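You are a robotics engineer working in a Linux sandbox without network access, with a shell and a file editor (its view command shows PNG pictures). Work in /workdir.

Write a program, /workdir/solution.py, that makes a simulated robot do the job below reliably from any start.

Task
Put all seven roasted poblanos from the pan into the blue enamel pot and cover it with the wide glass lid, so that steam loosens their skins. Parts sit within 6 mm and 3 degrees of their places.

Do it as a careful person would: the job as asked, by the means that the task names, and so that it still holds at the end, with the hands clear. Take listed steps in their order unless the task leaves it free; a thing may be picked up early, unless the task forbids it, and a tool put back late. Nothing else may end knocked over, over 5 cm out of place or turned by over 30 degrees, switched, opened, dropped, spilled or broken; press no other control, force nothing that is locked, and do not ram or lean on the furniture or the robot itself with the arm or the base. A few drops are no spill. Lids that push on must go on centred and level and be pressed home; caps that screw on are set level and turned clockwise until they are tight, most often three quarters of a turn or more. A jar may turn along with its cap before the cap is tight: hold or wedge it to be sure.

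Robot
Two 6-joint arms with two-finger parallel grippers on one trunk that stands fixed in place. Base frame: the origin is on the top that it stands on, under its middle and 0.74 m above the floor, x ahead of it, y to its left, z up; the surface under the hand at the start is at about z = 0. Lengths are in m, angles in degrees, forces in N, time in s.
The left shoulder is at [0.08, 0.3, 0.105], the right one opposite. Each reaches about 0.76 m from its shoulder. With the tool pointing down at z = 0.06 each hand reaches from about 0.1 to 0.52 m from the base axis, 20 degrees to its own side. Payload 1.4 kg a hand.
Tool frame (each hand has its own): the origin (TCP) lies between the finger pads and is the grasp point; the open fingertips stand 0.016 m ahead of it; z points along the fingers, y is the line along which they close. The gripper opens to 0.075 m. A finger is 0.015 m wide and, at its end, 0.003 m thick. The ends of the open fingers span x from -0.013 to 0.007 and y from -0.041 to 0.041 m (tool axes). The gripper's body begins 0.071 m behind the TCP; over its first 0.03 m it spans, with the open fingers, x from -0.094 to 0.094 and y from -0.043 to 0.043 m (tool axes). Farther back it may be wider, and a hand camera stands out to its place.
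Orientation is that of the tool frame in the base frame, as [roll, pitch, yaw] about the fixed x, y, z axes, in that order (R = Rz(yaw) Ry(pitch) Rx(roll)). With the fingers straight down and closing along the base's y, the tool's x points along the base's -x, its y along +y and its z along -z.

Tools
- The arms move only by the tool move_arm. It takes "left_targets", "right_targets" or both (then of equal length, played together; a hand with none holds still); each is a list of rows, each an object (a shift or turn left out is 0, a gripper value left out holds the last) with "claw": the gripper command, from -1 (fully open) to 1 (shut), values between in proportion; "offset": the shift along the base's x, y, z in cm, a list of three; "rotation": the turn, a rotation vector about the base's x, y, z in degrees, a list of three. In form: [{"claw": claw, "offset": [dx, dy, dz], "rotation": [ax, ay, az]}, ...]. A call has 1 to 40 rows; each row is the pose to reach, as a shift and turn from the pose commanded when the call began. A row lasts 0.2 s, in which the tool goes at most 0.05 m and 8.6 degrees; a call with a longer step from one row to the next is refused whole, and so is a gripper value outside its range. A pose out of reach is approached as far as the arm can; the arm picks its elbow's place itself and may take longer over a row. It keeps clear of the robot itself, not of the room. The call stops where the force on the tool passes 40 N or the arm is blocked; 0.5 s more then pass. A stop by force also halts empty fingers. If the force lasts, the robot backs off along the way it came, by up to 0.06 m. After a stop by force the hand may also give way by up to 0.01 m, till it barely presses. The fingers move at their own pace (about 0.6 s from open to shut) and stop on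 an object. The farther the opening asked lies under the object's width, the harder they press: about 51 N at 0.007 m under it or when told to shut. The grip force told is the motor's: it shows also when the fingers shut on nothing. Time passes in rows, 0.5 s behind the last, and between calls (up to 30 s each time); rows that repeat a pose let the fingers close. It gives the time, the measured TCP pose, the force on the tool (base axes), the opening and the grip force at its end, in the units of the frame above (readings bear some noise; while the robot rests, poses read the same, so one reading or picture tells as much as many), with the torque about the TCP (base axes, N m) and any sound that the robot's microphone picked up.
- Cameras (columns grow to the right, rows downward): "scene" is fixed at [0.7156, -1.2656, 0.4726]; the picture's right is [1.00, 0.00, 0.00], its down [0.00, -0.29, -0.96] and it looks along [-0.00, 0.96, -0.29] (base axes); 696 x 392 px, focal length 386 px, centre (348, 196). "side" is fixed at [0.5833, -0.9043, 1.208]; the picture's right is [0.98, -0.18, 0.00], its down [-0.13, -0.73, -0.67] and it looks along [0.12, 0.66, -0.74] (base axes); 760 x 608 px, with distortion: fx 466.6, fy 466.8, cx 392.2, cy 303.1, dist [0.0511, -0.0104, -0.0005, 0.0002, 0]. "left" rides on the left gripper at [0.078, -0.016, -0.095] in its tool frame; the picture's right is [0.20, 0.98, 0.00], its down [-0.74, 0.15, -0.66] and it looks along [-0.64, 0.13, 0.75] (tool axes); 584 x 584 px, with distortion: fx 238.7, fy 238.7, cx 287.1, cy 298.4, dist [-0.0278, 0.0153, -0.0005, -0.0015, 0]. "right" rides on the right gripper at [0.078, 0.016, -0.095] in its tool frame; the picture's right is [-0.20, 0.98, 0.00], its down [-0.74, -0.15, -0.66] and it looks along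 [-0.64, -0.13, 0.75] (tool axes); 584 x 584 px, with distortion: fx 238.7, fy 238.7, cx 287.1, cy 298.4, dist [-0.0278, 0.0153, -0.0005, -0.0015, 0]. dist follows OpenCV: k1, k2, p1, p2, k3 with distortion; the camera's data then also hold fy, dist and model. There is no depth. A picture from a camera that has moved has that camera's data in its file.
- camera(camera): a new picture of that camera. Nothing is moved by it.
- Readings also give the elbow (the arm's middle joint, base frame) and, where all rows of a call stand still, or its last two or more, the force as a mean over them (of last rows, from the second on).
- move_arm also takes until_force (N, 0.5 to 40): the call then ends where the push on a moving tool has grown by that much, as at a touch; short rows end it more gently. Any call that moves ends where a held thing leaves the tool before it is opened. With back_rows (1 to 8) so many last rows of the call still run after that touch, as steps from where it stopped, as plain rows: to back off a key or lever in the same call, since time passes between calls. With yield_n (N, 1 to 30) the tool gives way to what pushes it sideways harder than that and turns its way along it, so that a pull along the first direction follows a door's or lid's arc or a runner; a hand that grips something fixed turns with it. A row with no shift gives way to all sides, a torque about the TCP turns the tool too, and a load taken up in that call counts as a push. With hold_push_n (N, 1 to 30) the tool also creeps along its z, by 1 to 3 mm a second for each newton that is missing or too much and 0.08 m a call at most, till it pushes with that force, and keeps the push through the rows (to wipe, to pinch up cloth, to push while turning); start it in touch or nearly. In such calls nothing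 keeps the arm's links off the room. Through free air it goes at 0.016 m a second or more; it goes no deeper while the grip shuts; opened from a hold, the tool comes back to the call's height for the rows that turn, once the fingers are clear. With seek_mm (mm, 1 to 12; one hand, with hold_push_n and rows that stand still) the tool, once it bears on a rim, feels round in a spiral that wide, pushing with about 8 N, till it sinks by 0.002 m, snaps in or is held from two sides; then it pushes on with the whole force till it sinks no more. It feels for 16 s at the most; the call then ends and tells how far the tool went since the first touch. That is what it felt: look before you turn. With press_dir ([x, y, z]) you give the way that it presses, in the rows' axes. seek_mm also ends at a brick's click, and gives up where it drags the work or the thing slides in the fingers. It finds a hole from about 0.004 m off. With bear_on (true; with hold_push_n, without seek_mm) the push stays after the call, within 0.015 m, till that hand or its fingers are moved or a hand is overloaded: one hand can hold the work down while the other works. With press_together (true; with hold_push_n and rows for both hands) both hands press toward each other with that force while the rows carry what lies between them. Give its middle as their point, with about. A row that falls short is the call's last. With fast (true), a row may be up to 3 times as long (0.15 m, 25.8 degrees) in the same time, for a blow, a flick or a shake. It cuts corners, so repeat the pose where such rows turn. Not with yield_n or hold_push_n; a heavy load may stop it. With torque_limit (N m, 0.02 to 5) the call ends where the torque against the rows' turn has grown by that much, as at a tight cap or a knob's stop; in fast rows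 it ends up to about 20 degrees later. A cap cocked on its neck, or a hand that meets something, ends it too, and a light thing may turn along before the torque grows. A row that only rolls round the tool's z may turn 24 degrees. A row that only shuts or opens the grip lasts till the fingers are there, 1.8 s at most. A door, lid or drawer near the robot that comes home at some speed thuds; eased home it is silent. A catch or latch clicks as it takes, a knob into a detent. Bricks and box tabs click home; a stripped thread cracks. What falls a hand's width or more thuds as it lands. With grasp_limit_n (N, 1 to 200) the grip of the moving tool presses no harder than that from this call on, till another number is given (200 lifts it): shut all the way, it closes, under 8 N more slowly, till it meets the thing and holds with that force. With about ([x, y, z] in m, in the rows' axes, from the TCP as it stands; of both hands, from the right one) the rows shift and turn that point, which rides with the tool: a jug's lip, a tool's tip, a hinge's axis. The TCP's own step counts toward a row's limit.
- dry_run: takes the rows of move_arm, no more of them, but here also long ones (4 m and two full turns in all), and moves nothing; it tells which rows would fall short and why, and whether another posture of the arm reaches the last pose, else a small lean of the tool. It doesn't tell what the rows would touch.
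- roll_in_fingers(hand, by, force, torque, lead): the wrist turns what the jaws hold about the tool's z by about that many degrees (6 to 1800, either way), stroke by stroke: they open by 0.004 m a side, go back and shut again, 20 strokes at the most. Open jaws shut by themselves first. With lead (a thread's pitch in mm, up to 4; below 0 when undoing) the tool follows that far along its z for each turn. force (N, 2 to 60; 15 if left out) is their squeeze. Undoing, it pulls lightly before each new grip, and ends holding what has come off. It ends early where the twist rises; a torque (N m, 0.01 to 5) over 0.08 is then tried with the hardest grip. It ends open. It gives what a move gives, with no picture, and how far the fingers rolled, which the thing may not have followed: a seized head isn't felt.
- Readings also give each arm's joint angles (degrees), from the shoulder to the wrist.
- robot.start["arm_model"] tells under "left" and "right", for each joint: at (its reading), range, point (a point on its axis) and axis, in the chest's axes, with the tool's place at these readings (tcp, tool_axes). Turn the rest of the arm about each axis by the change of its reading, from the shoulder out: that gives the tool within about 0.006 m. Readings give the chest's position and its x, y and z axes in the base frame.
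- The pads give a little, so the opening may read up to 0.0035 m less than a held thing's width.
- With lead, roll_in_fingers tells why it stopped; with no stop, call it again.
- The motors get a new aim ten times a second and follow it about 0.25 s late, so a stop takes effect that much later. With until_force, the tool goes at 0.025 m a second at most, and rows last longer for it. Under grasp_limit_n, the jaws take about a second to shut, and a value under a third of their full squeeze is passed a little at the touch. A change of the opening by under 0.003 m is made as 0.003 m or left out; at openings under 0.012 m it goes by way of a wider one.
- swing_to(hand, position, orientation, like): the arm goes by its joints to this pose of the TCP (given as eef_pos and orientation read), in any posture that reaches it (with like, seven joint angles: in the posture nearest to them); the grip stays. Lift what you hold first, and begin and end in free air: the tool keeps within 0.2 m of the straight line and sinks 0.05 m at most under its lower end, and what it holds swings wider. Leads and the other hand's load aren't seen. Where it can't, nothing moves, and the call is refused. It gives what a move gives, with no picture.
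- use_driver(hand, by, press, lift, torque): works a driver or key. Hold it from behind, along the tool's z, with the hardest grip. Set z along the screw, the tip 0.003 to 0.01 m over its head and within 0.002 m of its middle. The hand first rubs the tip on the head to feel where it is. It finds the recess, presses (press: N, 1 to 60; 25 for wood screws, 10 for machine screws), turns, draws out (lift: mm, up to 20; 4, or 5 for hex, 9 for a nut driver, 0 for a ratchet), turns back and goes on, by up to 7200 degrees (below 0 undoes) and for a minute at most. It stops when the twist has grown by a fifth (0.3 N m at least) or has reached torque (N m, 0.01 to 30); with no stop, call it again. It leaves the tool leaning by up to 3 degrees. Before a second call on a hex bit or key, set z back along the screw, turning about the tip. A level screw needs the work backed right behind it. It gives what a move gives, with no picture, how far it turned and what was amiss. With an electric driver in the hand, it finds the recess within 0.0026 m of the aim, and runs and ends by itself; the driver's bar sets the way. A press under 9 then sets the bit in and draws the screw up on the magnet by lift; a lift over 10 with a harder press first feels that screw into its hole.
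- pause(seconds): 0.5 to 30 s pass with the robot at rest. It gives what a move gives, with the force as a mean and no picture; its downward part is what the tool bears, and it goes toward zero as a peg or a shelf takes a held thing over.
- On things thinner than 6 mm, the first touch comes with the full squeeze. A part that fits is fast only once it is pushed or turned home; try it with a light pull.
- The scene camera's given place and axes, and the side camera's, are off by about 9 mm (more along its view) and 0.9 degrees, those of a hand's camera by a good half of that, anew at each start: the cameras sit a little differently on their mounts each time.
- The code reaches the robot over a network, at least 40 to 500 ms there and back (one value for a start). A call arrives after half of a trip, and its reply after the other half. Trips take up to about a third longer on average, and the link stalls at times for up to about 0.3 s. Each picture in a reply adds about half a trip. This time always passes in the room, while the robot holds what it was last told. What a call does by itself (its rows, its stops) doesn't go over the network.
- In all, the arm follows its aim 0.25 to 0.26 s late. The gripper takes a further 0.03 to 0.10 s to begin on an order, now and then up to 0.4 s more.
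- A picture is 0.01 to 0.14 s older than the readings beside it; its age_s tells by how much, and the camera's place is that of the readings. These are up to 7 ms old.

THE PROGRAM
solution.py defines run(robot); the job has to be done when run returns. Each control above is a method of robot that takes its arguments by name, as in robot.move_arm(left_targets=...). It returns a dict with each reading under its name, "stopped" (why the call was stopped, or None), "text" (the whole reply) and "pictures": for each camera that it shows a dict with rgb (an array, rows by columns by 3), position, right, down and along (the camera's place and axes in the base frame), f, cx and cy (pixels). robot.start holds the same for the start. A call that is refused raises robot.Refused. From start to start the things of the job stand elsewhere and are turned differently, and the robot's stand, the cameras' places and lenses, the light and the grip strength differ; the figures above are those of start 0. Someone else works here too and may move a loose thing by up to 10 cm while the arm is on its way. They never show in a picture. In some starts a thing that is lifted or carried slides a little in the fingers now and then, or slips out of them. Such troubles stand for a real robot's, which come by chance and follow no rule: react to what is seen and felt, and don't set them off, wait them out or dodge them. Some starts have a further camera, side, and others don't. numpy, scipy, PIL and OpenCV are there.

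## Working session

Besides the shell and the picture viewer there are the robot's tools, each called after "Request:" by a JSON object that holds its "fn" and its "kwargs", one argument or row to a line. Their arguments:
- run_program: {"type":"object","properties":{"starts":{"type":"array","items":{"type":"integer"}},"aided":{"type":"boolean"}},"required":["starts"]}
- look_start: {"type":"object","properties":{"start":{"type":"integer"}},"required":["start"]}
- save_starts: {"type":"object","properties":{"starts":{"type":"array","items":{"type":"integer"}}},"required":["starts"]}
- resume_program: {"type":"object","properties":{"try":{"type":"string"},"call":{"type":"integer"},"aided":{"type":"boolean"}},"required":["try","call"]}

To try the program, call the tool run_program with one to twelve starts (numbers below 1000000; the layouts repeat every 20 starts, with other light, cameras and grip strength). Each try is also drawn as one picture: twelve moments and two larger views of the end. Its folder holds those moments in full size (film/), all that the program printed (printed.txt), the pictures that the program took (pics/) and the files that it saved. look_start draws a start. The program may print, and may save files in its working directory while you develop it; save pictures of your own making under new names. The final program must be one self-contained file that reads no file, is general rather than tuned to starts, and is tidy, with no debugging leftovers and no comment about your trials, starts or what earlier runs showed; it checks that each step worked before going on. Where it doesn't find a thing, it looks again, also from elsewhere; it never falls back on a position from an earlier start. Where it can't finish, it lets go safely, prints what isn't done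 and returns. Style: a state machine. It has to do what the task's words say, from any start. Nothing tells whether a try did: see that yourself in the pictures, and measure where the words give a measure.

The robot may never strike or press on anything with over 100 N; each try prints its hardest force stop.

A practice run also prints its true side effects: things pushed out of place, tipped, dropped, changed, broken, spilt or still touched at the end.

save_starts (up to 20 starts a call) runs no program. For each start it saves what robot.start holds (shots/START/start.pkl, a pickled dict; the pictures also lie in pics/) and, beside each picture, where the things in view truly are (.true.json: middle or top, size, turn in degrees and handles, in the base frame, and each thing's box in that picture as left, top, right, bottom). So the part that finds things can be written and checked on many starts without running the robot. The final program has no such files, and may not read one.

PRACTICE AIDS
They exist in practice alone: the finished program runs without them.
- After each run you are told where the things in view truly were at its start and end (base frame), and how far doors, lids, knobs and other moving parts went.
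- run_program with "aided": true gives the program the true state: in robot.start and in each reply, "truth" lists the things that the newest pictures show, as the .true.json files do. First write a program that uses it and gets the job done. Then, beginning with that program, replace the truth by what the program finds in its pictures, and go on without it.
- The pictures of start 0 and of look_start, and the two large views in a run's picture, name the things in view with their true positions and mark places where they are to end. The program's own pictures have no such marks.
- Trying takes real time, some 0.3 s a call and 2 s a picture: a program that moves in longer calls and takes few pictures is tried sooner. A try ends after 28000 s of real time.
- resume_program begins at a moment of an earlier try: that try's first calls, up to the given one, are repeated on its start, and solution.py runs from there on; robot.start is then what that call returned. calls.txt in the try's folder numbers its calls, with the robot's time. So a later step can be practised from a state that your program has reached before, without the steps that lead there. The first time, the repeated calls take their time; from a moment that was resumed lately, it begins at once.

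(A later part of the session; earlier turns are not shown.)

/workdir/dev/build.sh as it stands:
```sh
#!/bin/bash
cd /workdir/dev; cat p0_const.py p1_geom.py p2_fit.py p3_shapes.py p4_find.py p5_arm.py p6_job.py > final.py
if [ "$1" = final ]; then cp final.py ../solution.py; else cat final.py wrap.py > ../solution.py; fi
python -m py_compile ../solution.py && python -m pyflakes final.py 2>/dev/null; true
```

Request:
{"fn": "run_program", "kwargs": {
  "starts": [409098,310107,387856,343470,332349,189963],
  "aided": false
}}

```text
start 409098: the program ran to its end; ended at 465 s after 224 calls; force stops 0; side effects: none; picture: runs/046_start409098/film.png
truly, at the start (base frame, m): blue enamel pot middle [0.38, 0.135, 0.055], turned 168.0 degrees; roasted poblano middle [0.558, -0.145, 0.021], turned -155.0 degrees; roasted poblano middle [0.481, -0.13, 0.021], turned 13.0 degrees; roasted poblano middle [0.401, -0.146, 0.021], turned -158.0 degrees; roasted poblano middle [0.322, -0.146, 0.021], turned -168.0 degrees; roasted poblano middle [0.526, -0.272, 0.021], turned 28.0 degrees; roasted poblano middle [0.44, -0.288, 0.021], turned -169.0 degrees; roasted poblano middle [0.357, -0.273, 0.021], turned 23.0 degrees; wide glass lid middle [0.425, 0.461, 0.03], turned 90.0 degrees; roasting pan middle [0.441, -0.21, 0.007], turned 90.0 degrees; mill spindle middle [0.305, -0.448, 0.098], turned 90.0 degrees; spindle block middle [0.305, -0.47, 0.019], turned 90.0 degrees; crank washer middle [0.305, -0.498, 0.039], turned 90.0 degrees; clay dish middle [0.16, -0.455, 0.019], turned 90.0 degrees; nylon bush middle [0.245, -0.552, 0.012], turned 90.0 degrees; wing nut middle [0.325, -0.6, 0.01], turned -170.0 degrees
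truly, at the end (base frame, m): blue enamel pot middle [0.38, 0.135, 0.055], turned 168.0 degrees; roasted poblano middle [0.377, 0.049, 0.027], turned 85.0 degrees; roasted poblano middle [0.364, 0.209, 0.025], turned -137.0 degrees; roasted poblano middle [0.4, 0.093, 0.021], turned 71.0 degrees; roasted poblano middle [0.329, 0.179, 0.028], turned 63.0 degrees; roasted poblano middle [0.459, 0.167, 0.021], turned -31.0 degrees; roasted poblano middle [0.327, 0.128, 0.021], turned -166.0 degrees; roasted poblano middle [0.412, 0.214, 0.021], turned 32.0 degrees; wide glass lid middle [0.379, 0.134, 0.132], turned 36.0 degrees; roasting pan middle [0.441, -0.21, 0.007], turned 90.0 degrees
watch spot 2
{'find_pot': 8, 'approach': 10, 'survey': 5, 'find_lid': 1, 'take_lid': 1, 'seat_lid': 1} in 7 covered True t 464.2

start 310107: the program ran to its end; ended at 491 s after 228 calls; force stops 0; side effects: none; picture: runs/046_start310107/film.png
truly, at the start (base frame, m): blue enamel pot middle [0.4, 0.13, 0.055], turned 165.0 degrees; roasted poblano middle [0.547, -0.141, 0.021], turned -156.0 degrees; roasted poblano middle [0.471, -0.124, 0.021], turned 12.0 degrees; roasted poblano middle [0.391, -0.138, 0.021], turned -159.0 degrees; roasted poblano middle [0.311, -0.137, 0.021], turned -169.0 degrees; roasted poblano middle [0.513, -0.267, 0.021], turned 27.0 degrees; roasted poblano middle [0.426, -0.28, 0.021], turned -170.0 degrees; roasted poblano middle [0.344, -0.264, 0.021], turned 22.0 degrees; wide glass lid middle [0.444, 0.472, 0.03], turned 95.0 degrees; roasting pan middle [0.429, -0.203, 0.007], turned 89.0 degrees; mill spindle middle [0.305, -0.448, 0.098], turned 90.0 degrees; spindle block middle [0.305, -0.47, 0.019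], turned 90.0 degrees; clay dish middle [0.16, -0.455, 0.019], turned 90.0 degrees; nylon bush middle [0.245, -0.552, 0.012], turned 90.0 degrees; feed worm middle [0.255, -0.615, 0.017], turned 90.0 degrees; crank grip middle [0.193, -0.64, 0.021], turned 90.0 degrees
truly, at the end (base frame, m): blue enamel pot middle [0.4, 0.13, 0.055], turned 165.0 degrees; roasted poblano middle [0.463, 0.086, 0.036], turned 137.0 degrees; roasted poblano middle [0.336, 0.171, 0.023], turned -27.0 degrees; roasted poblano middle [0.397, 0.198, 0.021], turned -156.0 degrees; roasted poblano middle [0.478, 0.141, 0.021], turned 99.0 degrees; roasted poblano middle [0.359, 0.107, 0.021], turned -113.0 degrees; roasted poblano middle [0.411, 0.07, 0.021], turned 154.0 degrees; roasted poblano middle [0.441, 0.211, 0.021], turned -137.0 degrees; wide glass lid middle [0.401, 0.128, 0.132], turned 42.0 degrees; roasting pan middle [0.429, -0.203, 0.007], turned 89.0 degrees; mill spindle middle [0.305, -0.448, 0.098], turned 90.0 degrees
watch spot 1
{'find_pot': 8, 'approach': 10, 'survey': 5, 'find_lid': 1, 'take_lid': 1, 'seat_lid': 1} in 7 covered True t 489.9

start 387856: the program ran to its end; ended at 411 s after 216 calls; force stops 0; side effects: none; picture: runs/046_start387856/film.png
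truly, at the start (base frame, m): blue enamel pot middle [0.258, -0.005, 0.055], turned 175.0 degrees; roasted poblano middle [0.492, -0.279, 0.021], turned -154.0 degrees; roasted poblano middle [0.415, -0.265, 0.021], turned 14.0 degrees; roasted poblano middle [0.336, -0.282, 0.021], turned -157.0 degrees; roasted poblano middle [0.256, -0.284, 0.021], turned -167.0 degrees; roasted poblano middle [0.463, -0.406, 0.021], turned 29.0 degrees; roasted poblano middle [0.376, -0.423, 0.021], turned -168.0 degrees; roasted poblano middle [0.293, -0.41, 0.021], turned 24.0 degrees; wide glass lid middle [0.365, 0.323, 0.03], turned 95.0 degrees; roasting pan middle [0.377, -0.346, 0.007], turned 91.0 degrees; mill spindle middle [0.255, -0.598, 0.098], turned 90.0 degrees; spindle block middle [0.255, -0.62, 0.019], turned 90.0 degrees; crank washer middle [0.255, -0.648, 0.039], turned 90.0 degrees; slotted divider middle [0.319, 0.27, -0.31], turned 90.0 degrees; clay dish middle [0.11, -0.605, 0.019], turned 90.0 degrees; slotted divider middle [0.283, 0.27, -0.31], turned 90.0 degrees
truly, at the end (base frame, m): blue enamel pot middle [0.258, -0.005, 0.055], turned 175.0 degrees; roasted poblano middle [0.189, 0.05, 0.026], turned -40.0 degrees; roasted poblano middle [0.23, 0.007, 0.021], turned -132.0 degrees; roasted poblano middle [0.276, -0.066, 0.021], turned 163.0 degrees; roasted poblano middle [0.21, -0.068, 0.026], turned 19.0 degrees; roasted poblano middle [0.318, 0.002, 0.021], turned -106.0 degrees; roasted poblano middle [0.17, -0.047, 0.025], turned -1.0 degrees; roasted poblano middle [0.278, 0.059, 0.03], turned -76.0 degrees; wide glass lid middle [0.256, -0.005, 0.132], turned 33.0 degrees; roasting pan middle [0.377, -0.346, 0.007], turned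 91.0 degrees; mill spindle middle [0.255, -0.598, 0.098], turned 90.0 degrees
watch spot 1
{'find_pot': 8, 'approach': 9, 'survey': 4, 'find_lid': 1, 'take_lid': 1, 'seat_lid': 1} in 7 covered True t 411.2

start 343470: the program ran to its end; ended at 417 s after 225 calls; force stops 0; side effects: none; picture: runs/046_start343470/film.png
truly, at the start (base frame, m): blue enamel pot middle [0.26, 0.036, 0.055], turned 6.0 degrees; roasted poblano middle [0.483, -0.238, 0.021], turned -156.0 degrees; roasted poblano middle [0.407, -0.222, 0.021], turned 12.0 degrees; roasted poblano middle [0.326, -0.236, 0.021], turned -159.0 degrees; roasted poblano middle [0.247, -0.235, 0.021], turned -169.0 degrees; roasted poblano middle [0.449, -0.364, 0.021], turned 27.0 degrees; roasted poblano middle [0.362, -0.378, 0.021], turned -170.0 degrees; roasted poblano middle [0.28, -0.362, 0.021], turned 22.0 degrees; wide glass lid middle [0.405, 0.371, 0.03], turned 92.0 degrees; roasting pan middle [0.365, -0.301, 0.007], turned 89.0 degrees; mill spindle middle [0.255, -0.548, 0.098], turned 90.0 degrees; spindle block middle [0.255, -0.57, 0.019], turned 90.0 degrees; crank washer middle [0.255, -0.598, 0.039], turned 90.0 degrees; clay dish middle [0.11, -0.555, 0.019], turned 90.0 degrees; nylon bush middle [0.195, -0.652, 0.012], turned 90.0 degrees; wing nut middle [0.275, -0.7, 0.01], turned -170.0 degrees
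truly, at the end (base frame, m): blue enamel pot middle [0.26, 0.036, 0.055], turned 6.0 degrees; roasted poblano middle [0.194, 0.07, 0.035], turned 50.0 degrees; roasted poblano middle [0.242, 0.081, 0.027], turned 28.0 degrees; roasted poblano middle [0.303, 0.088, 0.028], turned -82.0 degrees; roasted poblano middle [0.243, -0.035, 0.034], turned -3.0 degrees; roasted poblano middle [0.311, -0.023, 0.021], turned 96.0 degrees; roasted poblano middle [0.285, 0.019, 0.021], turned -85.0 degrees; roasted poblano middle [0.202, 0.023, 0.021], turned -178.0 degrees; wide glass lid middle [0.261, 0.037, 0.132], turned 32.0 degrees; roasting pan middle [0.365, -0.301, 0.007], turned 89.0 degrees; mill spindle middle [0.255, -0.548, 0.098], turned 90.0 degrees
watch spot 2
{'find_pot': 8, 'approach': 9, 'survey': 4, 'find_lid': 1, 'take_lid': 1, 'seat_lid': 1} in 7 covered True t 416.7

start 332349: the program ran to its end; ended at 418 s after 222 calls; force stops 0; side effects: none; picture: runs/046_start332349/film.png
truly, at the start (base frame, m): blue enamel pot middle [0.4, -0.02, 0.055], turned 165.0 degrees; roasted poblano middle [0.541, -0.293, 0.021], turned -156.0 degrees; roasted poblano middle [0.465, -0.277, 0.021], turned 13.0 degrees; roasted poblano middle [0.385, -0.292, 0.021], turned -159.0 degrees; roasted poblano middle [0.305, -0.292, 0.021], turned -169.0 degrees; roasted poblano middle [0.508, -0.419, 0.021], turned 28.0 degrees; roasted poblano middle [0.422, -0.434, 0.021], turned -170.0 degrees; roasted poblano middle [0.339, -0.419, 0.021], turned 23.0 degrees; wide glass lid middle [0.437, 0.326, 0.03], turned 95.0 degrees; roasting pan middle [0.424, -0.357, 0.007], turned 90.0 degrees; mill spindle middle [0.305, -0.598, 0.098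], turned 90.0 degrees; spindle block middle [0.305, -0.62, 0.019], turned 90.0 degrees; clay dish middle [0.16, -0.605, 0.019], turned 90.0 degrees; slotted divider middle [0.369, 0.27, -0.31], turned 90.0 degrees; slotted divider middle [0.333, 0.27, -0.31], turned 90.0 degrees; corn husk tamale middle [0.351, -0.152, -0.284], turned 90.0 degrees
truly, at the end (base frame, m): blue enamel pot middle [0.4, -0.02, 0.055], turned 165.0 degrees; roasted poblano middle [0.392, 0.061, 0.021], turned -72.0 degrees; roasted poblano middle [0.403, -0.104, 0.021], turned -125.0 degrees; roasted poblano middle [0.429, 0.015, 0.021], turned -59.0 degrees; roasted poblano middle [0.493, -0.033, 0.021], turned -179.0 degrees; roasted poblano middle [0.343, -0.002, 0.021], turned 144.0 degrees; roasted poblano middle [0.447, -0.046, 0.028], turned 7.0 degrees; roasted poblano middle [0.373, -0.058, 0.021], turned -87.0 degrees; wide glass lid middle [0.4, -0.019, 0.132], turned 50.0 degrees; roasting pan middle [0.424, -0.357, 0.007], turned 90.0 degrees; mill spindle middle [0.305, -0.598, 0.098], turned 90.0 degrees
watch spot 1
{'find_pot': 8, 'approach': 9, 'survey': 4, 'find_lid': 1, 'take_lid': 1, 'seat_lid': 1} in 7 covered True t 417.4

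start 189963: the program ran to its end; ended at 401 s after 224 calls; force stops 0; side effects: none; picture: runs/046_start189963/film.png
truly, at the start (base frame, m): blue enamel pot middle [0.286, 0.088, 0.055], turned 180.0 degrees; roasted poblano middle [0.452, -0.197, 0.021], turned -156.0 degrees; roasted poblano middle [0.376, -0.182, 0.021], turned 13.0 degrees; roasted poblano middle [0.296, -0.197, 0.021], turned -159.0 degrees; roasted poblano middle [0.216, -0.197, 0.021], turned -169.0 degrees; roasted poblano middle [0.42, -0.323, 0.021], turned 28.0 degrees; roasted poblano middle [0.333, -0.339, 0.021], turned -170.0 degrees; roasted poblano middle [0.251, -0.323, 0.021], turned 23.0 degrees; wide glass lid middle [0.331, 0.428, 0.03], turned 86.0 degrees; roasting pan middle [0.335, -0.261, 0.007], turned 90.0 degrees; mill spindle middle [0.205, -0.498, 0.098], turned 90.0 degrees; spindle block middle [0.205, -0.52, 0.019], turned 90.0 degrees; crank washer middle [0.205, -0.548, 0.039], turned 90.0 degrees; clay dish middle [0.06, -0.505, 0.019], turned 90.0 degrees; nylon bush middle [0.145, -0.602, 0.012], turned 90.0 degrees
truly, at the end (base frame, m): blue enamel pot middle [0.287, 0.088, 0.055], turned 179.0 degrees; roasted poblano middle [0.298, 0.178, 0.021], turned 123.0 degrees; roasted poblano middle [0.316, 0.121, 0.021], turned -3.0 degrees; roasted poblano middle [0.239, 0.039, 0.021], turned -149.0 degrees; roasted poblano middle [0.29, 0.074, 0.041], turned -54.0 degrees; roasted poblano middle [0.32, 0.022, 0.021], turned 2.0 degrees; roasted poblano middle [0.243, 0.118, 0.021], turned 127.0 degrees; roasted poblano middle [0.376, 0.104, 0.021], turned -154.0 degrees; wide glass lid middle [0.286, 0.088, 0.132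], turned 21.0 degrees; roasting pan middle [0.335, -0.261, 0.007], turned 90.0 degrees
watch spot 2
{'find_pot': 8, 'approach': 9, 'survey': 4, 'find_lid': 1, 'take_lid': 1, 'seat_lid': 1} in 7 covered True t 401.0
```

```bash
cd /workdir/dev; ./build.sh; python -c "print([s%20 for s in [500318,511427,522517,533639,544741,555860,566982,577003,588124,599245,600366,611488]])"
```

```text
[18, 7, 17, 19, 1, 0, 2, 3, 4, 5, 6, 8]
```

Request:
{"fn": "run_program", "kwargs": {
  "starts": [500318,511427,522517,533639,544741,555860,566982,577003,588124,599245,600366,611488],
  "aided": false
}}

```text
start 500318: the program ran to its end; ended at 390 s after 212 calls; force stops 0; side effects: none; picture: runs/047_start500318/film.png
truly, at the start (base frame, m): blue enamel pot middle [0.38, 0.135, 0.055], turned 168.0 degrees; roasted poblano middle [0.558, -0.145, 0.021], turned -155.0 degrees; roasted poblano middle [0.481, -0.13, 0.021], turned 13.0 degrees; roasted poblano middle [0.401, -0.146, 0.021], turned -158.0 degrees; roasted poblano middle [0.322, -0.146, 0.021], turned -168.0 degrees; roasted poblano middle [0.526, -0.272, 0.021], turned 28.0 degrees; roasted poblano middle [0.44, -0.288, 0.021], turned -169.0 degrees; roasted poblano middle [0.357, -0.273, 0.021], turned 23.0 degrees; wide glass lid middle [0.425, 0.461, 0.03], turned 90.0 degrees; roasting pan middle [0.441, -0.21, 0.007], turned 90.0 degrees; mill spindle middle [0.305, -0.448, 0.098], turned 90.0 degrees; spindle block middle [0.305, -0.47, 0.019], turned 90.0 degrees; clay dish middle [0.16, -0.455, 0.019], turned 90.0 degrees; nylon bush middle [0.245, -0.552, 0.012], turned 90.0 degrees; feed worm middle [0.255, -0.615, 0.017], turned 90.0 degrees; crank grip middle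 [0.193, -0.64, 0.021], turned 90.0 degrees
truly, at the end (base frame, m): blue enamel pot middle [0.38, 0.135, 0.055], turned 168.0 degrees; roasted poblano middle [0.407, 0.042, 0.025], turned 81.0 degrees; roasted poblano middle [0.31, 0.089, 0.021], turned 4.0 degrees; roasted poblano middle [0.395, 0.085, 0.021], turned 81.0 degrees; roasted poblano middle [0.442, 0.122, 0.021], turned -102.0 degrees; roasted poblano middle [0.366, 0.212, 0.021], turned -137.0 degrees; roasted poblano middle [0.335, 0.159, 0.021], turned -122.0 degrees; roasted poblano middle [0.452, 0.194, 0.021], turned -96.0 degrees; wide glass lid middle [0.379, 0.135, 0.132], turned 37.0 degrees; roasting pan middle [0.441, -0.21, 0.007], turned 90.0 degrees; mill spindle middle [0.305, -0.448, 0.098], turned 90.0 degrees
{'find_pot': 1, 'approach': 9, 'survey': 4, 'find_lid': 1, 'take_lid': 1, 'seat_lid': 1} in 7 covered True t 390.2

start 511427: the program ran to its end; ended at 426 s after 214 calls; force stops 0; side effects: none; picture: runs/047_start511427/film.png
truly, at the start (base frame, m): blue enamel pot middle [0.4, 0.13, 0.055], turned 165.0 degrees; roasted poblano middle [0.547, -0.141, 0.021], turned -156.0 degrees; roasted poblano middle [0.471, -0.124, 0.021], turned 12.0 degrees; roasted poblano middle [0.391, -0.138, 0.021], turned -159.0 degrees; roasted poblano middle [0.311, -0.137, 0.021], turned -169.0 degrees; roasted poblano middle [0.513, -0.267, 0.021], turned 27.0 degrees; roasted poblano middle [0.426, -0.28, 0.021], turned -170.0 degrees; roasted poblano middle [0.344, -0.264, 0.021], turned 22.0 degrees; wide glass lid middle [0.444, 0.472, 0.03], turned 95.0 degrees; roasting pan middle [0.429, -0.203, 0.007], turned 89.0 degrees; mill spindle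 middle [0.305, -0.448, 0.098], turned 90.0 degrees; spindle block middle [0.305, -0.47, 0.019], turned 90.0 degrees; clay dish middle [0.16, -0.455, 0.019], turned 90.0 degrees; nylon bush middle [0.245, -0.552, 0.012], turned 90.0 degrees; feed worm middle [0.255, -0.615, 0.017], turned 90.0 degrees; corn husk tamale middle [0.351, 0.202, -0.284], turned 90.0 degrees
truly, at the end (base frame, m): blue enamel pot middle [0.4, 0.13, 0.055], turned 165.0 degrees; roasted poblano middle [0.297, 0.125, 0.025], turned -27.0 degrees; roasted poblano middle [0.375, 0.043, 0.021], turned -58.0 degrees; roasted poblano middle [0.469, 0.194, 0.021], turned -97.0 degrees; roasted poblano middle [0.344, 0.101, 0.033], turned 71.0 degrees; roasted poblano middle [0.425, 0.164, 0.021], turned -111.0 degrees; roasted poblano middle [0.347, 0.168, 0.021], turned 76.0 degrees; roasted poblano middle [0.414, 0.095, 0.021], turned -97.0 degrees; wide glass lid middle [0.401, 0.13, 0.132], turned 43.0 degrees; roasting pan middle [0.429, -0.203, 0.007], turned 89.0 degrees; mill spindle middle [0.305, -0.448, 0.098], turned 90.0 degrees
{'find_pot': 1, 'approach': 10, 'survey': 5, 'find_lid': 1, 'take_lid': 1, 'seat_lid': 1} in 7 covered True t 425.6

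start 522517: the program ran to its end; ended at 388 s after 215 calls; force stops 0; side effects: none; picture: runs/047_start522517/film.png
truly, at the start (base frame, m): blue enamel pot middle [0.4, 0.13, 0.055], turned 165.0 degrees; roasted poblano middle [0.55, -0.155, 0.021], turned -159.0 degrees; roasted poblano middle [0.475, -0.135, 0.021], turned 9.0 degrees; roasted poblano middle [0.394, -0.145, 0.021], turned -162.0 degrees; roasted poblano middle [0.315, -0.14, 0.021], turned -172.0 degrees; roasted poblano middle [0.51, -0.279, 0.021], turned 24.0 degrees; roasted poblano middle [0.423, -0.289, 0.021], turned -173.0 degrees; roasted poblano middle [0.341, -0.269, 0.021], turned 19.0 degrees; wide glass lid middle [0.477, 0.489, 0.03], turned 0.0 degrees; roasting pan middle [0.43, -0.212, 0.007], turned 86.0 degrees; mill spindle middle [0.305, -0.448, 0.098], turned 90.0 degrees; spindle block middle [0.305, -0.47, 0.019], turned 90.0 degrees; crank washer middle [0.305, -0.498, 0.039], turned 90.0 degrees; clay dish middle [0.16, -0.455, 0.019], turned 90.0 degrees; nylon bush middle [0.245, -0.552, 0.012], turned 90.0 degrees; wing nut middle [0.325, -0.6, 0.01], turned -170.0 degrees
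truly, at the end (base frame, m): blue enamel pot middle [0.4, 0.13, 0.055], turned 165.0 degrees; roasted poblano middle [0.391, 0.211, 0.034], turned -33.0 degrees; roasted poblano middle [0.42, 0.133, 0.029], turned -43.0 degrees; roasted poblano middle [0.407, 0.071, 0.021], turned -142.0 degrees; roasted poblano middle [0.483, 0.158, 0.021], turned -164.0 degrees; roasted poblano middle [0.347, 0.185, 0.021], turned -119.0 degrees; roasted poblano middle [0.436, 0.209, 0.021], turned -143.0 degrees; roasted poblano middle [0.337, 0.102, 0.021], turned -31.0 degrees; wide glass lid middle [0.398, 0.129, 0.132], turned -53.0 degrees; roasting pan middle [0.43, -0.212, 0.007], turned 86.0 degrees; mill spindle middle [0.305, -0.448, 0.098], turned 90.0 degrees
{'find_pot': 1, 'approach': 9, 'survey': 4, 'find_lid': 1, 'take_lid': 1, 'seat_lid': 1} in 7 covered True t 387.9

start 533639: the program ran to its end; ended at 394 s after 208 calls; force stops 0; side effects: none; picture: runs/047_start533639/film.png
truly, at the start (base frame, m): blue enamel pot middle [0.388, 0.134, 0.055], turned -174.0 degrees; roasted poblano middle [0.541, -0.137, 0.021], turned -153.0 degrees; roasted poblano middle [0.464, -0.125, 0.021], turned 15.0 degrees; roasted poblano middle [0.385, -0.144, 0.021], turned -156.0 degrees; roasted poblano middle [0.306, -0.148, 0.021], turned -166.0 degrees; roasted poblano middle [0.515, -0.265, 0.021], turned 30.0 degrees; roasted poblano middle [0.429, -0.284, 0.021], turned -167.0 degrees; roasted poblano middle [0.345, -0.273, 0.021], turned 25.0 degrees; wide glass lid middle [0.428, 0.488, 0.03], turned -163.0 degrees; roasting pan middle [0.427, -0.207, 0.007], turned 93.0 degrees; mill spindle middle [0.305, -0.448, 0.098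], turned 90.0 degrees; spindle block middle [0.305, -0.47, 0.019], turned 90.0 degrees; clay dish middle [0.16, -0.455, 0.019], turned 90.0 degrees; nylon bush middle [0.245, -0.552, 0.012], turned 90.0 degrees; feed worm middle [0.255, -0.615, 0.017], turned 90.0 degrees; crank grip middle [0.193, -0.64, 0.021], turned 90.0 degrees
truly, at the end (base frame, m): blue enamel pot middle [0.388, 0.134, 0.055], turned -174.0 degrees; roasted poblano middle [0.29, 0.155, 0.026], turned -52.0 degrees; roasted poblano middle [0.358, 0.053, 0.023], turned 10.0 degrees; roasted poblano middle [0.328, 0.126, 0.021], turned -148.0 degrees; roasted poblano middle [0.359, 0.193, 0.026], turned -124.0 degrees; roasted poblano middle [0.445, 0.149, 0.021], turned -58.0 degrees; roasted poblano middle [0.404, 0.099, 0.021], turned 61.0 degrees; roasted poblano middle [0.434, 0.206, 0.021], turned -64.0 degrees; wide glass lid middle [0.387, 0.133, 0.132], turned 141.0 degrees; roasting pan middle [0.428, -0.207, 0.007], turned 93.0 degrees; mill spindle middle [0.305, -0.448, 0.098], turned 90.0 degrees
{'find_pot': 1, 'approach': 9, 'survey': 4, 'find_lid': 1, 'take_lid': 1, 'seat_lid': 1} in 7 covered True t 393.3

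start 544741: the program ran to its end; ended at 385 s after 207 calls; force stops 0; side effects: none; picture: runs/047_start544741/film.png
truly, at the start (base frame, m): blue enamel pot middle [0.4, 0.13, 0.055], turned 165.0 degrees; roasted poblano middle [0.536, -0.136, 0.021], turned -155.0 degrees; roasted poblano middle [0.459, -0.121, 0.021], turned 13.0 degrees; roasted poblano middle [0.379, -0.136, 0.021], turned -158.0 degrees; roasted poblano middle [0.3, -0.136, 0.021], turned -168.0 degrees; roasted poblano middle [0.504, -0.262, 0.021], turned 28.0 degrees; roasted poblano middle [0.417, -0.278, 0.021], turned -169.0 degrees; roasted poblano middle [0.334, -0.263, 0.021], turned 23.0 degrees; wide glass lid middle [0.427, 0.466, 0.03], turned 90.0 degrees; roasting pan middle [0.419, -0.2, 0.007], turned 90.0 degrees; mill spindle middle [0.305, -0.448, 0.098], turned 90.0 degrees; spindle block middle [0.305, -0.47, 0.019], turned 90.0 degrees; crank washer middle [0.305, -0.498, 0.039], turned 90.0 degrees; clay dish middle [0.16, -0.455, 0.019], turned 90.0 degrees; nylon bush middle [0.245, -0.552, 0.012], turned 90.0 degrees; wing nut middle [0.325, -0.6, 0.01], turned -170.0 degrees
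truly, at the end (base frame, m): blue enamel pot middle [0.4, 0.13, 0.055], turned 165.0 degrees; roasted poblano middle [0.445, 0.15, 0.021], turned -86.0 degrees; roasted poblano middle [0.367, 0.057, 0.021], turned -50.0 degrees; roasted poblano middle [0.481, 0.195, 0.021], turned 65.0 degrees; roasted poblano middle [0.347, 0.175, 0.028], turned -71.0 degrees; roasted poblano middle [0.329, 0.104, 0.021], turned -85.0 degrees; roasted poblano middle [0.434, 0.095, 0.021], turned -123.0 degrees; roasted poblano middle [0.404, 0.209, 0.021], turned 176.0 degrees; wide glass lid middle [0.398, 0.13, 0.132], turned 37.0 degrees; roasting pan middle [0.419, -0.2, 0.007], turned 90.0 degrees; mill spindle middle [0.305, -0.448, 0.098], turned 90.0 degrees; spindle block middle [0.305, -0.47, 0.019], turned 90.0 degrees; crank washer middle [0.305, -0.498, 0.039], turned 90.0 degrees; clay dish middle [0.16, -0.455, 0.019], turned 90.0 degrees
{'find_pot': 1, 'approach': 9, 'survey': 4, 'find_lid': 1, 'take_lid': 1, 'seat_lid': 1} in 7 covered True t 384.5

start 555860: the program ran to its end; ended at 443 s after 229 calls; force stops 0; side effects: none; picture: runs/047_start555860/film.png
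truly, at the start (base frame, m): blue enamel pot middle [0.348, -0.022, 0.055], turned 166.0 degrees; roasted poblano middle [0.492, -0.303, 0.021], turned -157.0 degrees; roasted poblano middle [0.416, -0.286, 0.021], turned 11.0 degrees; roasted poblano middle [0.336, -0.298, 0.021], turned -160.0 degrees; roasted poblano middle [0.257, -0.295, 0.021], turned -170.0 degrees; roasted poblano middle [0.456, -0.429, 0.021], turned 26.0 degrees; roasted poblano middle [0.369, -0.441, 0.021], turned -171.0 degrees; roasted poblano middle [0.286, -0.423, 0.021], turned 21.0 degrees; wide glass lid middle [0.373, 0.321, 0.03], turned 94.0 degrees; mill spindle middle [0.255, -0.598, 0.098], turned 90.0 degrees; spindle block middle [0.255, -0.62, 0.019], turned 90.0 degrees; crank washer middle [0.255, -0.648, 0.039], turned 90.0 degrees; clay dish middle [0.11, -0.605, 0.019], turned 90.0 degrees; nylon bush middle [0.195, -0.702, 0.012], turned 90.0 degrees; roasting pan middle [0.373, -0.364, 0.007], turned 88.0 degrees; wing nut middle [0.275, -0.75, 0.01], turned -170.0 degrees
truly, at the end (base frame, m): blue enamel pot middle [0.348, -0.022, 0.055], turned 166.0 degrees; roasted poblano middle [0.302, 0.008, 0.021], turned 70.0 degrees; roasted poblano middle [0.3, -0.074, 0.021], turned 4.0 degrees; roasted poblano middle [0.362, 0.013, 0.021], turned -101.0 degrees; roasted poblano middle [0.442, 0.023, 0.021], turned 65.0 degrees; roasted poblano middle [0.431, -0.015, 0.034], turned 68.0 degrees; roasted poblano middle [0.345, 0.067, 0.026], turned -94.0 degrees; roasted poblano middle [0.388, -0.07, 0.021], turned -165.0 degrees; wide glass lid middle [0.347, -0.021, 0.132], turned 39.0 degrees; roasting pan middle [0.374, -0.364, 0.007], turned 88.0 degrees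; mill spindle middle [0.255, -0.598, 0.098], turned 90.0 degrees
{'find_pot': 1, 'approach': 11, 'survey': 7, 'recover': 1, 'find_lid': 1, 'take_lid': 1, 'seat_lid': 1} in 7 covered True t 442.8

start 566982: the program ran to its end; ended at 454 s after 218 calls; force stops 0; side effects: none; picture: runs/047_start566982/film.png
truly, at the start (base frame, m): blue enamel pot middle [0.35, -0.02, 0.055], turned 165.0 degrees; roasted poblano middle [0.492, -0.3, 0.021], turned -157.0 degrees; roasted poblano middle [0.416, -0.282, 0.021], turned 11.0 degrees; roasted poblano middle [0.336, -0.295, 0.021], turned -160.0 degrees; roasted poblano middle [0.257, -0.293, 0.021], turned -170.0 degrees; roasted poblano middle [0.456, -0.425, 0.021], turned 26.0 degrees; roasted poblano middle [0.369, -0.438, 0.021], turned -171.0 degrees; roasted poblano middle [0.287, -0.42, 0.021], turned 21.0 degrees; wide glass lid middle [0.37, 0.327, 0.03], turned 90.0 degrees; roasting pan middle [0.374, -0.361, 0.007], turned 88.0 degrees; mill spindle middle [0.255, -0.598, 0.098], turned 90.0 degrees; spindle block middle [0.255, -0.62, 0.019], turned 90.0 degrees; crank washer middle [0.255, -0.648, 0.039], turned 90.0 degrees; clay dish middle [0.11, -0.605, 0.019], turned 90.0 degrees
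truly, at the end (base frame, m): blue enamel pot middle [0.35, -0.02, 0.055], turned 165.0 degrees; roasted poblano middle [0.339, 0.05, 0.028], turned -118.0 degrees; roasted poblano middle [0.292, -0.043, 0.021], turned 69.0 degrees; roasted poblano middle [0.369, -0.011, 0.021], turned -101.0 degrees; roasted poblano middle [0.359, -0.091, 0.021], turned -4.0 degrees; roasted poblano middle [0.303, 0.008, 0.021], turned 47.0 degrees; roasted poblano middle [0.384, 0.058, 0.021], turned -113.0 degrees; roasted poblano middle [0.441, -0.016, 0.025], turned -153.0 degrees; wide glass lid middle [0.35, -0.019, 0.132], turned 35.0 degrees; roasting pan middle [0.374, -0.36, 0.007], turned 88.0 degrees; mill spindle middle [0.255, -0.598, 0.098], turned 90.0 degrees
{'find_pot': 1, 'approach': 9, 'survey': 4, 'find_lid': 1, 'take_lid': 1, 'seat_lid': 1} in 7 covered True t 453.6

start 577003: the program ran to its end; ended at 393 s after 205 calls; force stops 0; side effects: none; picture: runs/047_start577003/film.png
truly, at the start (base frame, m): blue enamel pot middle [0.286, 0.088, 0.055], turned 180.0 degrees; roasted poblano middle [0.452, -0.197, 0.021], turned -156.0 degrees; roasted poblano middle [0.376, -0.182, 0.021], turned 13.0 degrees; roasted poblano middle [0.296, -0.197, 0.021], turned -159.0 degrees; roasted poblano middle [0.216, -0.197, 0.021], turned -169.0 degrees; roasted poblano middle [0.42, -0.323, 0.021], turned 28.0 degrees; roasted poblano middle [0.333, -0.339, 0.021], turned -170.0 degrees; roasted poblano middle [0.251, -0.323, 0.021], turned 23.0 degrees; wide glass lid middle [0.331, 0.428, 0.03], turned 86.0 degrees; roasting pan middle [0.335, -0.261, 0.007], turned 90.0 degrees; mill spindle middle [0.205, -0.498, 0.098],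 turned 90.0 degrees; spindle block middle [0.205, -0.52, 0.019], turned 90.0 degrees; crank washer middle [0.205, -0.548, 0.039], turned 90.0 degrees; wing nut middle [0.225, -0.65, 0.01], turned -170.0 degrees; clay dish middle [0.06, -0.505, 0.019], turned 90.0 degrees; nylon bush middle [0.145, -0.602, 0.012], turned 90.0 degrees
truly, at the end (base frame, m): blue enamel pot middle [0.286, 0.088, 0.055], turned 180.0 degrees; roasted poblano middle [0.383, 0.093, 0.026], turned -167.0 degrees; roasted poblano middle [0.32, 0.136, 0.021], turned 77.0 degrees; roasted poblano middle [0.222, 0.074, 0.021], turned -122.0 degrees; roasted poblano middle [0.273, 0.193, 0.026], turned -62.0 degrees; roasted poblano middle [0.307, 0.03, 0.021], turned -158.0 degrees; roasted poblano middle [0.238, 0.126, 0.021], turned -121.0 degrees; roasted poblano middle [0.313, 0.083, 0.033], turned -48.0 degrees; wide glass lid middle [0.284, 0.088, 0.132], turned 18.0 degrees; roasting pan middle [0.336, -0.261, 0.007], turned 90.0 degrees; mill spindle middle [0.205, -0.498, 0.098], turned 90.0 degrees
{'find_pot': 1, 'approach': 9, 'survey': 4, 'find_lid': 1, 'take_lid': 1, 'seat_lid': 1} in 7 covered True t 393.0

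start 588124: the program ran to its end; ended at 377 s after 205 calls; force stops 0; side effects: none; picture: runs/047_start588124/film.png
truly, at the start (base frame, m): blue enamel pot middle [0.343, 0.08, 0.055], turned 168.0 degrees; roasted poblano middle [0.494, -0.213, 0.021], turned -161.0 degrees; roasted poblano middle [0.419, -0.191, 0.021], turned 8.0 degrees; roasted poblano middle [0.338, -0.199, 0.021], turned -164.0 degrees; roasted poblano middle [0.259, -0.191, 0.021], turned -174.0 degrees; roasted poblano middle [0.45, -0.336, 0.021], turned 23.0 degrees; roasted poblano middle [0.363, -0.343, 0.021], turned -175.0 degrees; roasted poblano middle [0.282, -0.321, 0.021], turned 18.0 degrees; wide glass lid middle [0.387, 0.433, 0.03], turned 89.0 degrees; roasting pan middle [0.372, -0.266, 0.007], turned 85.0 degrees; mill spindle middle [0.255, -0.498, 0.098], turned 90.0 degrees; spindle block middle [0.255, -0.52, 0.019], turned 90.0 degrees; clay dish middle [0.11, -0.505, 0.019], turned 90.0 degrees; nylon bush middle [0.195, -0.602, 0.012], turned 90.0 degrees; corn husk tamale middle [0.301, 0.152, -0.284], turned 90.0 degrees; slotted divider middle [0.319, 0.37, -0.31], turned 90.0 degrees
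truly, at the end (base frame, m): blue enamel pot middle [0.343, 0.08, 0.055], turned 168.0 degrees; roasted poblano middle [0.326, 0.171, 0.021], turned -81.0 degrees; roasted poblano middle [0.408, 0.063, 0.021], turned 77.0 degrees; roasted poblano middle [0.286, 0.05, 0.021], turned -141.0 degrees; roasted poblano middle [0.431, 0.12, 0.036], turned 137.0 degrees; roasted poblano middle [0.378, 0.135, 0.021], turned 102.0 degrees; roasted poblano middle [0.305, 0.119, 0.027], turned -126.0 degrees; roasted poblano middle [0.346, 0.007, 0.021], turned -25.0 degrees; wide glass lid middle [0.341, 0.081, 0.132], turned 28.0 degrees; roasting pan middle [0.372, -0.266, 0.007], turned 85.0 degrees; mill spindle middle [0.255, -0.498, 0.098], turned 90.0 degrees
{'find_pot': 1, 'approach': 10, 'survey': 5, 'find_lid': 1, 'take_lid': 1, 'seat_lid': 1} in 7 covered True t 376.7

start 599245: the program ran to its end; ended at 420 s after 208 calls; force stops 0; side effects: none; picture: runs/047_start599245/film.png
truly, at the start (base frame, m): blue enamel pot middle [0.35, 0.08, 0.055], turned 165.0 degrees; roasted poblano middle [0.488, -0.191, 0.021], turned -155.0 degrees; roasted poblano middle [0.412, -0.175, 0.021], turned 13.0 degrees; roasted poblano middle [0.332, -0.191, 0.021], turned -158.0 degrees; roasted poblano middle [0.252, -0.191, 0.021], turned -168.0 degrees; roasted poblano middle [0.456, -0.317, 0.021], turned 28.0 degrees; roasted poblano middle [0.37, -0.333, 0.021], turned -169.0 degrees; roasted poblano middle [0.287, -0.318, 0.021], turned 23.0 degrees; wide glass lid middle [0.374, 0.427, 0.03], turned 89.0 degrees; roasting pan middle [0.371, -0.255, 0.007], turned 90.0 degrees; mill spindle middle [0.255, -0.498, 0.098], turned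 90.0 degrees; spindle block middle [0.255, -0.52, 0.019], turned 90.0 degrees; crank washer middle [0.255, -0.548, 0.039], turned 90.0 degrees; clay dish middle [0.11, -0.505, 0.019], turned 90.0 degrees; nylon bush middle [0.195, -0.602, 0.012], turned 90.0 degrees; wing nut middle [0.275, -0.65, 0.01], turned -170.0 degrees
truly, at the end (base frame, m): blue enamel pot middle [0.35, 0.08, 0.055], turned 165.0 degrees; roasted poblano middle [0.278, -0.012, 0.023], turned 68.0 degrees; roasted poblano middle [0.416, 0.062, 0.021], turned 71.0 degrees; roasted poblano middle [0.351, 0.009, 0.021], turned -20.0 degrees; roasted poblano middle [0.367, 0.17, 0.021], turned 132.0 degrees; roasted poblano middle [0.306, 0.13, 0.021], turned -127.0 degrees; roasted poblano middle [0.283, 0.068, 0.021], turned -107.0 degrees; roasted poblano middle [0.405, 0.134, 0.021], turned 136.0 degrees; wide glass lid middle [0.35, 0.08, 0.132], turned 31.0 degrees; roasting pan middle [0.371, -0.255, 0.007], turned 90.0 degrees; mill spindle middle [0.255, -0.498, 0.098], turned 90.0 degrees
{'find_pot': 1, 'approach': 9, 'survey': 4, 'find_lid': 1, 'take_lid': 1, 'seat_lid': 1} in 7 covered True t 419.5

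start 600366: the program ran to its end; ended at 419 s after 238 calls; force stops 0; side effects: none; picture: runs/047_start600366/film.png
truly, at the start (base frame, m): blue enamel pot middle [0.35, 0.08, 0.055], turned 165.0 degrees; roasted poblano middle [0.487, -0.186, 0.021], turned -156.0 degrees; roasted poblano middle [0.411, -0.17, 0.021], turned 13.0 degrees; roasted poblano middle [0.331, -0.186, 0.021], turned -159.0 degrees; roasted poblano middle [0.251, -0.185, 0.021], turned -169.0 degrees; roasted poblano middle [0.455, -0.312, 0.021], turned 28.0 degrees; roasted poblano middle [0.368, -0.327, 0.021], turned -170.0 degrees; roasted poblano middle [0.285, -0.312, 0.021], turned 23.0 degrees; wide glass lid middle [0.37, 0.419, 0.03], turned 91.0 degrees; roasting pan middle [0.37, -0.25, 0.007], turned 90.0 degrees; mill spindle middle [0.255, -0.498, 0.098], turned 90.0 degrees; spindle block middle [0.255, -0.52, 0.019], turned 90.0 degrees; clay dish middle [0.11, -0.505, 0.019], turned 90.0 degrees; nylon bush middle [0.195, -0.602, 0.012], turned 90.0 degrees; feed worm middle [0.205, -0.665, 0.017], turned 90.0 degrees; corn husk tamale middle [0.301, 0.152, -0.284], turned 90.0 degrees
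truly, at the end (base frame, m): blue enamel pot middle [0.35, 0.08, 0.055], turned 165.0 degrees; roasted poblano middle [0.282, 0.117, 0.021], turned 164.0 degrees; roasted poblano middle [0.409, 0.067, 0.021], turned 92.0 degrees; roasted poblano middle [0.296, 0.047, 0.021], turned -178.0 degrees; roasted poblano middle [0.336, 0.2, 0.025], turned -71.0 degrees; roasted poblano middle [0.355, 0.001, 0.021], turned -21.0 degrees; roasted poblano middle [0.34, 0.129, 0.021], turned 174.0 degrees; roasted poblano middle [0.409, 0.137, 0.021], turned 131.0 degrees; wide glass lid middle [0.35, 0.081, 0.132], turned 30.0 degrees; roasting pan middle [0.37, -0.25, 0.007], turned 90.0 degrees; mill spindle middle [0.255, -0.498, 0.098], turned 90.0 degrees
stop: lift row 4 (right hand): the held thing left t
{'find_pot': 1, 'approach': 11, 'survey': 5, 'recover': 1, 'find_lid': 1, 'take_lid': 1, 'seat_lid': 1} in 7 covered True t 418.9

start 611488: the program ran to its end; ended at 432 s after 206 calls; force stops 0; side effects: none; picture: runs/047_start611488/film.png
truly, at the start (base frame, m): blue enamel pot middle [0.35, 0.08, 0.055], turned 165.0 degrees; roasted poblano middle [0.494, -0.198, 0.021], turned -156.0 degrees; roasted poblano middle [0.417, -0.183, 0.021], turned 13.0 degrees; roasted poblano middle [0.337, -0.198, 0.021], turned -159.0 degrees; roasted poblano middle [0.258, -0.198, 0.021], turned -169.0 degrees; roasted poblano middle [0.461, -0.325, 0.021], turned 28.0 degrees; roasted poblano middle [0.374, -0.34, 0.021], turned -170.0 degrees; roasted poblano middle [0.292, -0.325, 0.021], turned 23.0 degrees; wide glass lid middle [0.368, 0.433, 0.03], turned 91.0 degrees; roasting pan middle [0.377, -0.262, 0.007], turned 90.0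 degrees; mill spindle middle [0.255, -0.498, 0.098], turned 90.0 degrees; spindle block middle [0.255, -0.52, 0.019], turned 90.0 degrees; crank washer middle [0.255, -0.548, 0.039], turned 90.0 degrees; clay dish middle [0.11, -0.505, 0.019], turned 90.0 degrees; nylon bush middle [0.195, -0.602, 0.012], turned 90.0 degrees; slotted divider middle [0.319, 0.37, -0.31], turned 90.0 degrees
truly, at the end (base frame, m): blue enamel pot middle [0.35, 0.08, 0.055], turned 165.0 degrees; roasted poblano middle [0.429, 0.078, 0.022], turned -60.0 degrees; roasted poblano middle [0.342, 0.162, 0.021], turned -90.0 degrees; roasted poblano middle [0.39, 0.025, 0.021], turned 118.0 degrees; roasted poblano middle [0.467, 0.098, 0.025], turned 180.0 degrees; roasted poblano middle [0.295, 0.109, 0.021], turned -120.0 degrees; roasted poblano middle [0.297, 0.038, 0.021], turned -86.0 degrees; roasted poblano middle [0.409, 0.132, 0.021], turned 147.0 degrees; wide glass lid middle [0.35, 0.081, 0.132], turned 33.0 degrees; roasting pan middle [0.377, -0.262, 0.007], turned 90.0 degrees; mill spindle middle [0.255, -0.498, 0.098], turned 90.0 degrees
{'find_pot': 1, 'approach': 9, 'survey': 4, 'find_lid': 1, 'take_lid': 1, 'seat_lid': 1} in 7 covered True t 431.7
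```

```bash
cd /workdir/runs; grep -c "find_pot None\|fit_lid None\|refit_pot_wall None\|EXC" 047_*/dev.log; for s in 555860 600366; do echo "=== $s"; grep -n -B14 -A3 "^STATE recover " 047_start$s/dev.log | cut -c1-190; done; echo; for f in 047_*/dev.log; do echo -n "$(grep -c 'REL' $f) "; done
```

```text
047_start500318/dev.log:3
047_start511427/dev.log:1
047_start522517/dev.log:1
047_start533639/dev.log:2
047_start544741/dev.log:3
047_start555860/dev.log:1
047_start566982/dev.log:0
047_start577003/dev.log:1
047_start588124/dev.log:2
047_start599245/dev.log:3
047_start600366/dev.log:3
047_start611488/dev.log:2
=== 555860
158-   move r ok goal [ 0.255 -0.305  0.029] err [ 1.4 -0.1 -0.3] lean 0 roll 87 w 0.0751 F [-0.8, 0.7, 1.5] call 122
159-   move r ok goal [ 0.255 -0.305  0.024] err [ 1.1 -0.5  0.8] lean 0 roll 87 w 0.0751 F [3.2, 1.1, 1.8] call 123
160-   move r ok goal [ 0.255 -0.305  0.019] err [1.4 0.9 1.1] lean 0 roll 87 w 0.0751 F [-1.4, -1.5, 6.3] call 124
161-   move r ok goal [ 0.255 -0.305  0.014] err [ 0.9 -0.3  5.7] lean 0 roll 87 w 0.0748 F [-0.1, -1.0, 10.9] call 125
162-STATE lift t 249.6 call 128 skewR [ 5.5 -1.4  0.2] -0.0048 w 0.049 gf 8.7 in 4
163-   move r ok goal [ 0.257 -0.305  0.07 ] err [-1.7  0.8 -3.1] lean 0 roll 87 w 0.0486 F [0.5, 0.1, -3.5] call 129
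164-STATE carry t 251.5 call 129 skewR [ 5.5 -1.4  0.2] -0.0048 w 0.0486 gf 9.1 in 4
165-   move r ok goal [ 0.312 -0.037  0.186] err [ 3.1  2.4 -0.7] lean 5 roll 85 w 0.049 F [-3.7, -2.9, -4.4] call 130
166-   look 23 right
167-      find_pot (array([ 0.3413, -0.0029,  0.0014,  0.003 ,  0.0129]), 0.78)
168-      handle_direction None
169-STATE release t 256.0 call 131 skewR [ 5.4 -1.3  0.2] -0.0048 w 0.049 gf 8.9 in 4
170-   move r ok goal [0.412 0.027 0.092] err [11.3 11.7  2.7] lean 0 roll -78 w 0.0476 F [-7.9, -7.0, -5.2] call 133
171-   EXC Trouble('the right hand fell short')
172:STATE recover t 270.1 call 135 skewR [ 5.4 -1.3  0.2] -0.0048 w 0.0636 gf 0.1 in 5
173-   move r ok goal [0.425 0.04  0.185] err [-4.1 -4.6 -5.7] lean 17 roll -78 w 0.0636 F [3.7, 3.6, 2.3] call 136
174-STATE inspect_pot t 272.0 call 136 skewR [ 5.4 -1.3  0.2] -0.0048 w 0.0636 gf 0.0 in 5
175-   move r ok goal [ 0.311 -0.036  0.186] err [-3.2 -6.6  0.1] lean 5 roll -72 w 0.0748 F [3.7, 3.2, 3.1] call 137
=== 600366
151-   move r ok goal [ 0.407 -0.157  0.051] err [ 0.2  0.7 -0.2] lean 12 roll -54 w 0.0745 F [5.3, 2.9, 1.5] call 108
152-   move r ok goal [ 0.407 -0.157  0.045] err [ 0.2  0.3 -1.1] lean 12 roll -54 w 0.0745 F [0.7, 0.4, 1.9] call 109
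153-   move r ok goal [ 0.407 -0.157  0.04 ] err [ 0.2 -0.5 -0.1] lean 12 roll -54 w 0.0745 F [-0.2, 0.5, 1.7] call 110
154-   move r ok goal [ 0.407 -0.157  0.035] err [-0.3 -0.4 -0.7] lean 12 roll -54 w 0.0745 F [-0.8, 0.2, 2.3] call 111
155-   move r ok goal [ 0.407 -0.157  0.03 ] err [ 0.2 -0.2 -0.2] lean 12 roll -54 w 0.0745 F [-0.6, 0.3, 2.3] call 112
156-   move r ok goal [ 0.407 -0.157  0.025] err [-0.5 -0.3 -0.1] lean 12 roll -54 w 0.0745 F [0.8, 0.1, 2.4] call 113
157-   move r ok goal [ 0.407 -0.157  0.02 ] err [-0.3 -0.6  0.4] lean 12 roll -54 w 0.0745 F [0.0, 0.8, 4.6] call 114
158-   move r ok goal [ 0.407 -0.157  0.015] err [-0.3 -0.4  5.1] lean 12 roll -54 w 0.0745 F [1.9, 1.9, 8.2] call 115
159-   move r ok goal [ 0.407 -0.157  0.034] err [-1.6 -1.1 -2.2] lean 12 roll -54 w 0.0751 F [-0.4, -0.2, -3.1] call 120
160-   move r ok goal [ 0.407 -0.157  0.034] err [0.3 0.2 1.2] lean 12 roll -54 w 0.0751 F [-0.5, -0.3, -2.6] call 121
161-STATE lift t 219.3 call 123 skewR [ 0.8  0.2 -1.9] -0.001 w 0.0394 gf 10.5 in 4
162-   STOPPED stopped in row 4 (right hand): the held thing left the tool; the commanded pose is now the measured one call 124
163-   move r STOP goal [ 0.41  -0.156  0.094] err [  1.   -0.4 -15.2] lean 13 roll -54 w 0.0104 F [0.5, -0.1, 0.9] call 124
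164-   EXC Trouble('stopped in row 4 (right hand): the held thing left the tool; the commanded pose is now the measured one')
165:STATE recover t 221.7 call 124 skewR [ 0.8  0.2 -1.9] -0.001 w 0.0104 gf 0.1 in 4
166-   move r ok goal [ 0.411 -0.156  0.185] err [0.8 0.8 1.5] lean 14 roll -54 w 0.05 F [-0.6, -0.3, -3.0] call 128
167-STATE inspect_pot t 228.1 call 128 skewR [ 0.8  0.2 -1.9] -0.001 w 0.05 gf 0.1 in 4
168-   move r ok goal [0.318 0.045 0.19 ] err [-3.1  0.3 -0.3] lean 18 roll -23 w 0.0751 F [-2.9, -4.4, -3.1] call 129

5 5 5 6 6 7 11 5 4 6 5 5 
```

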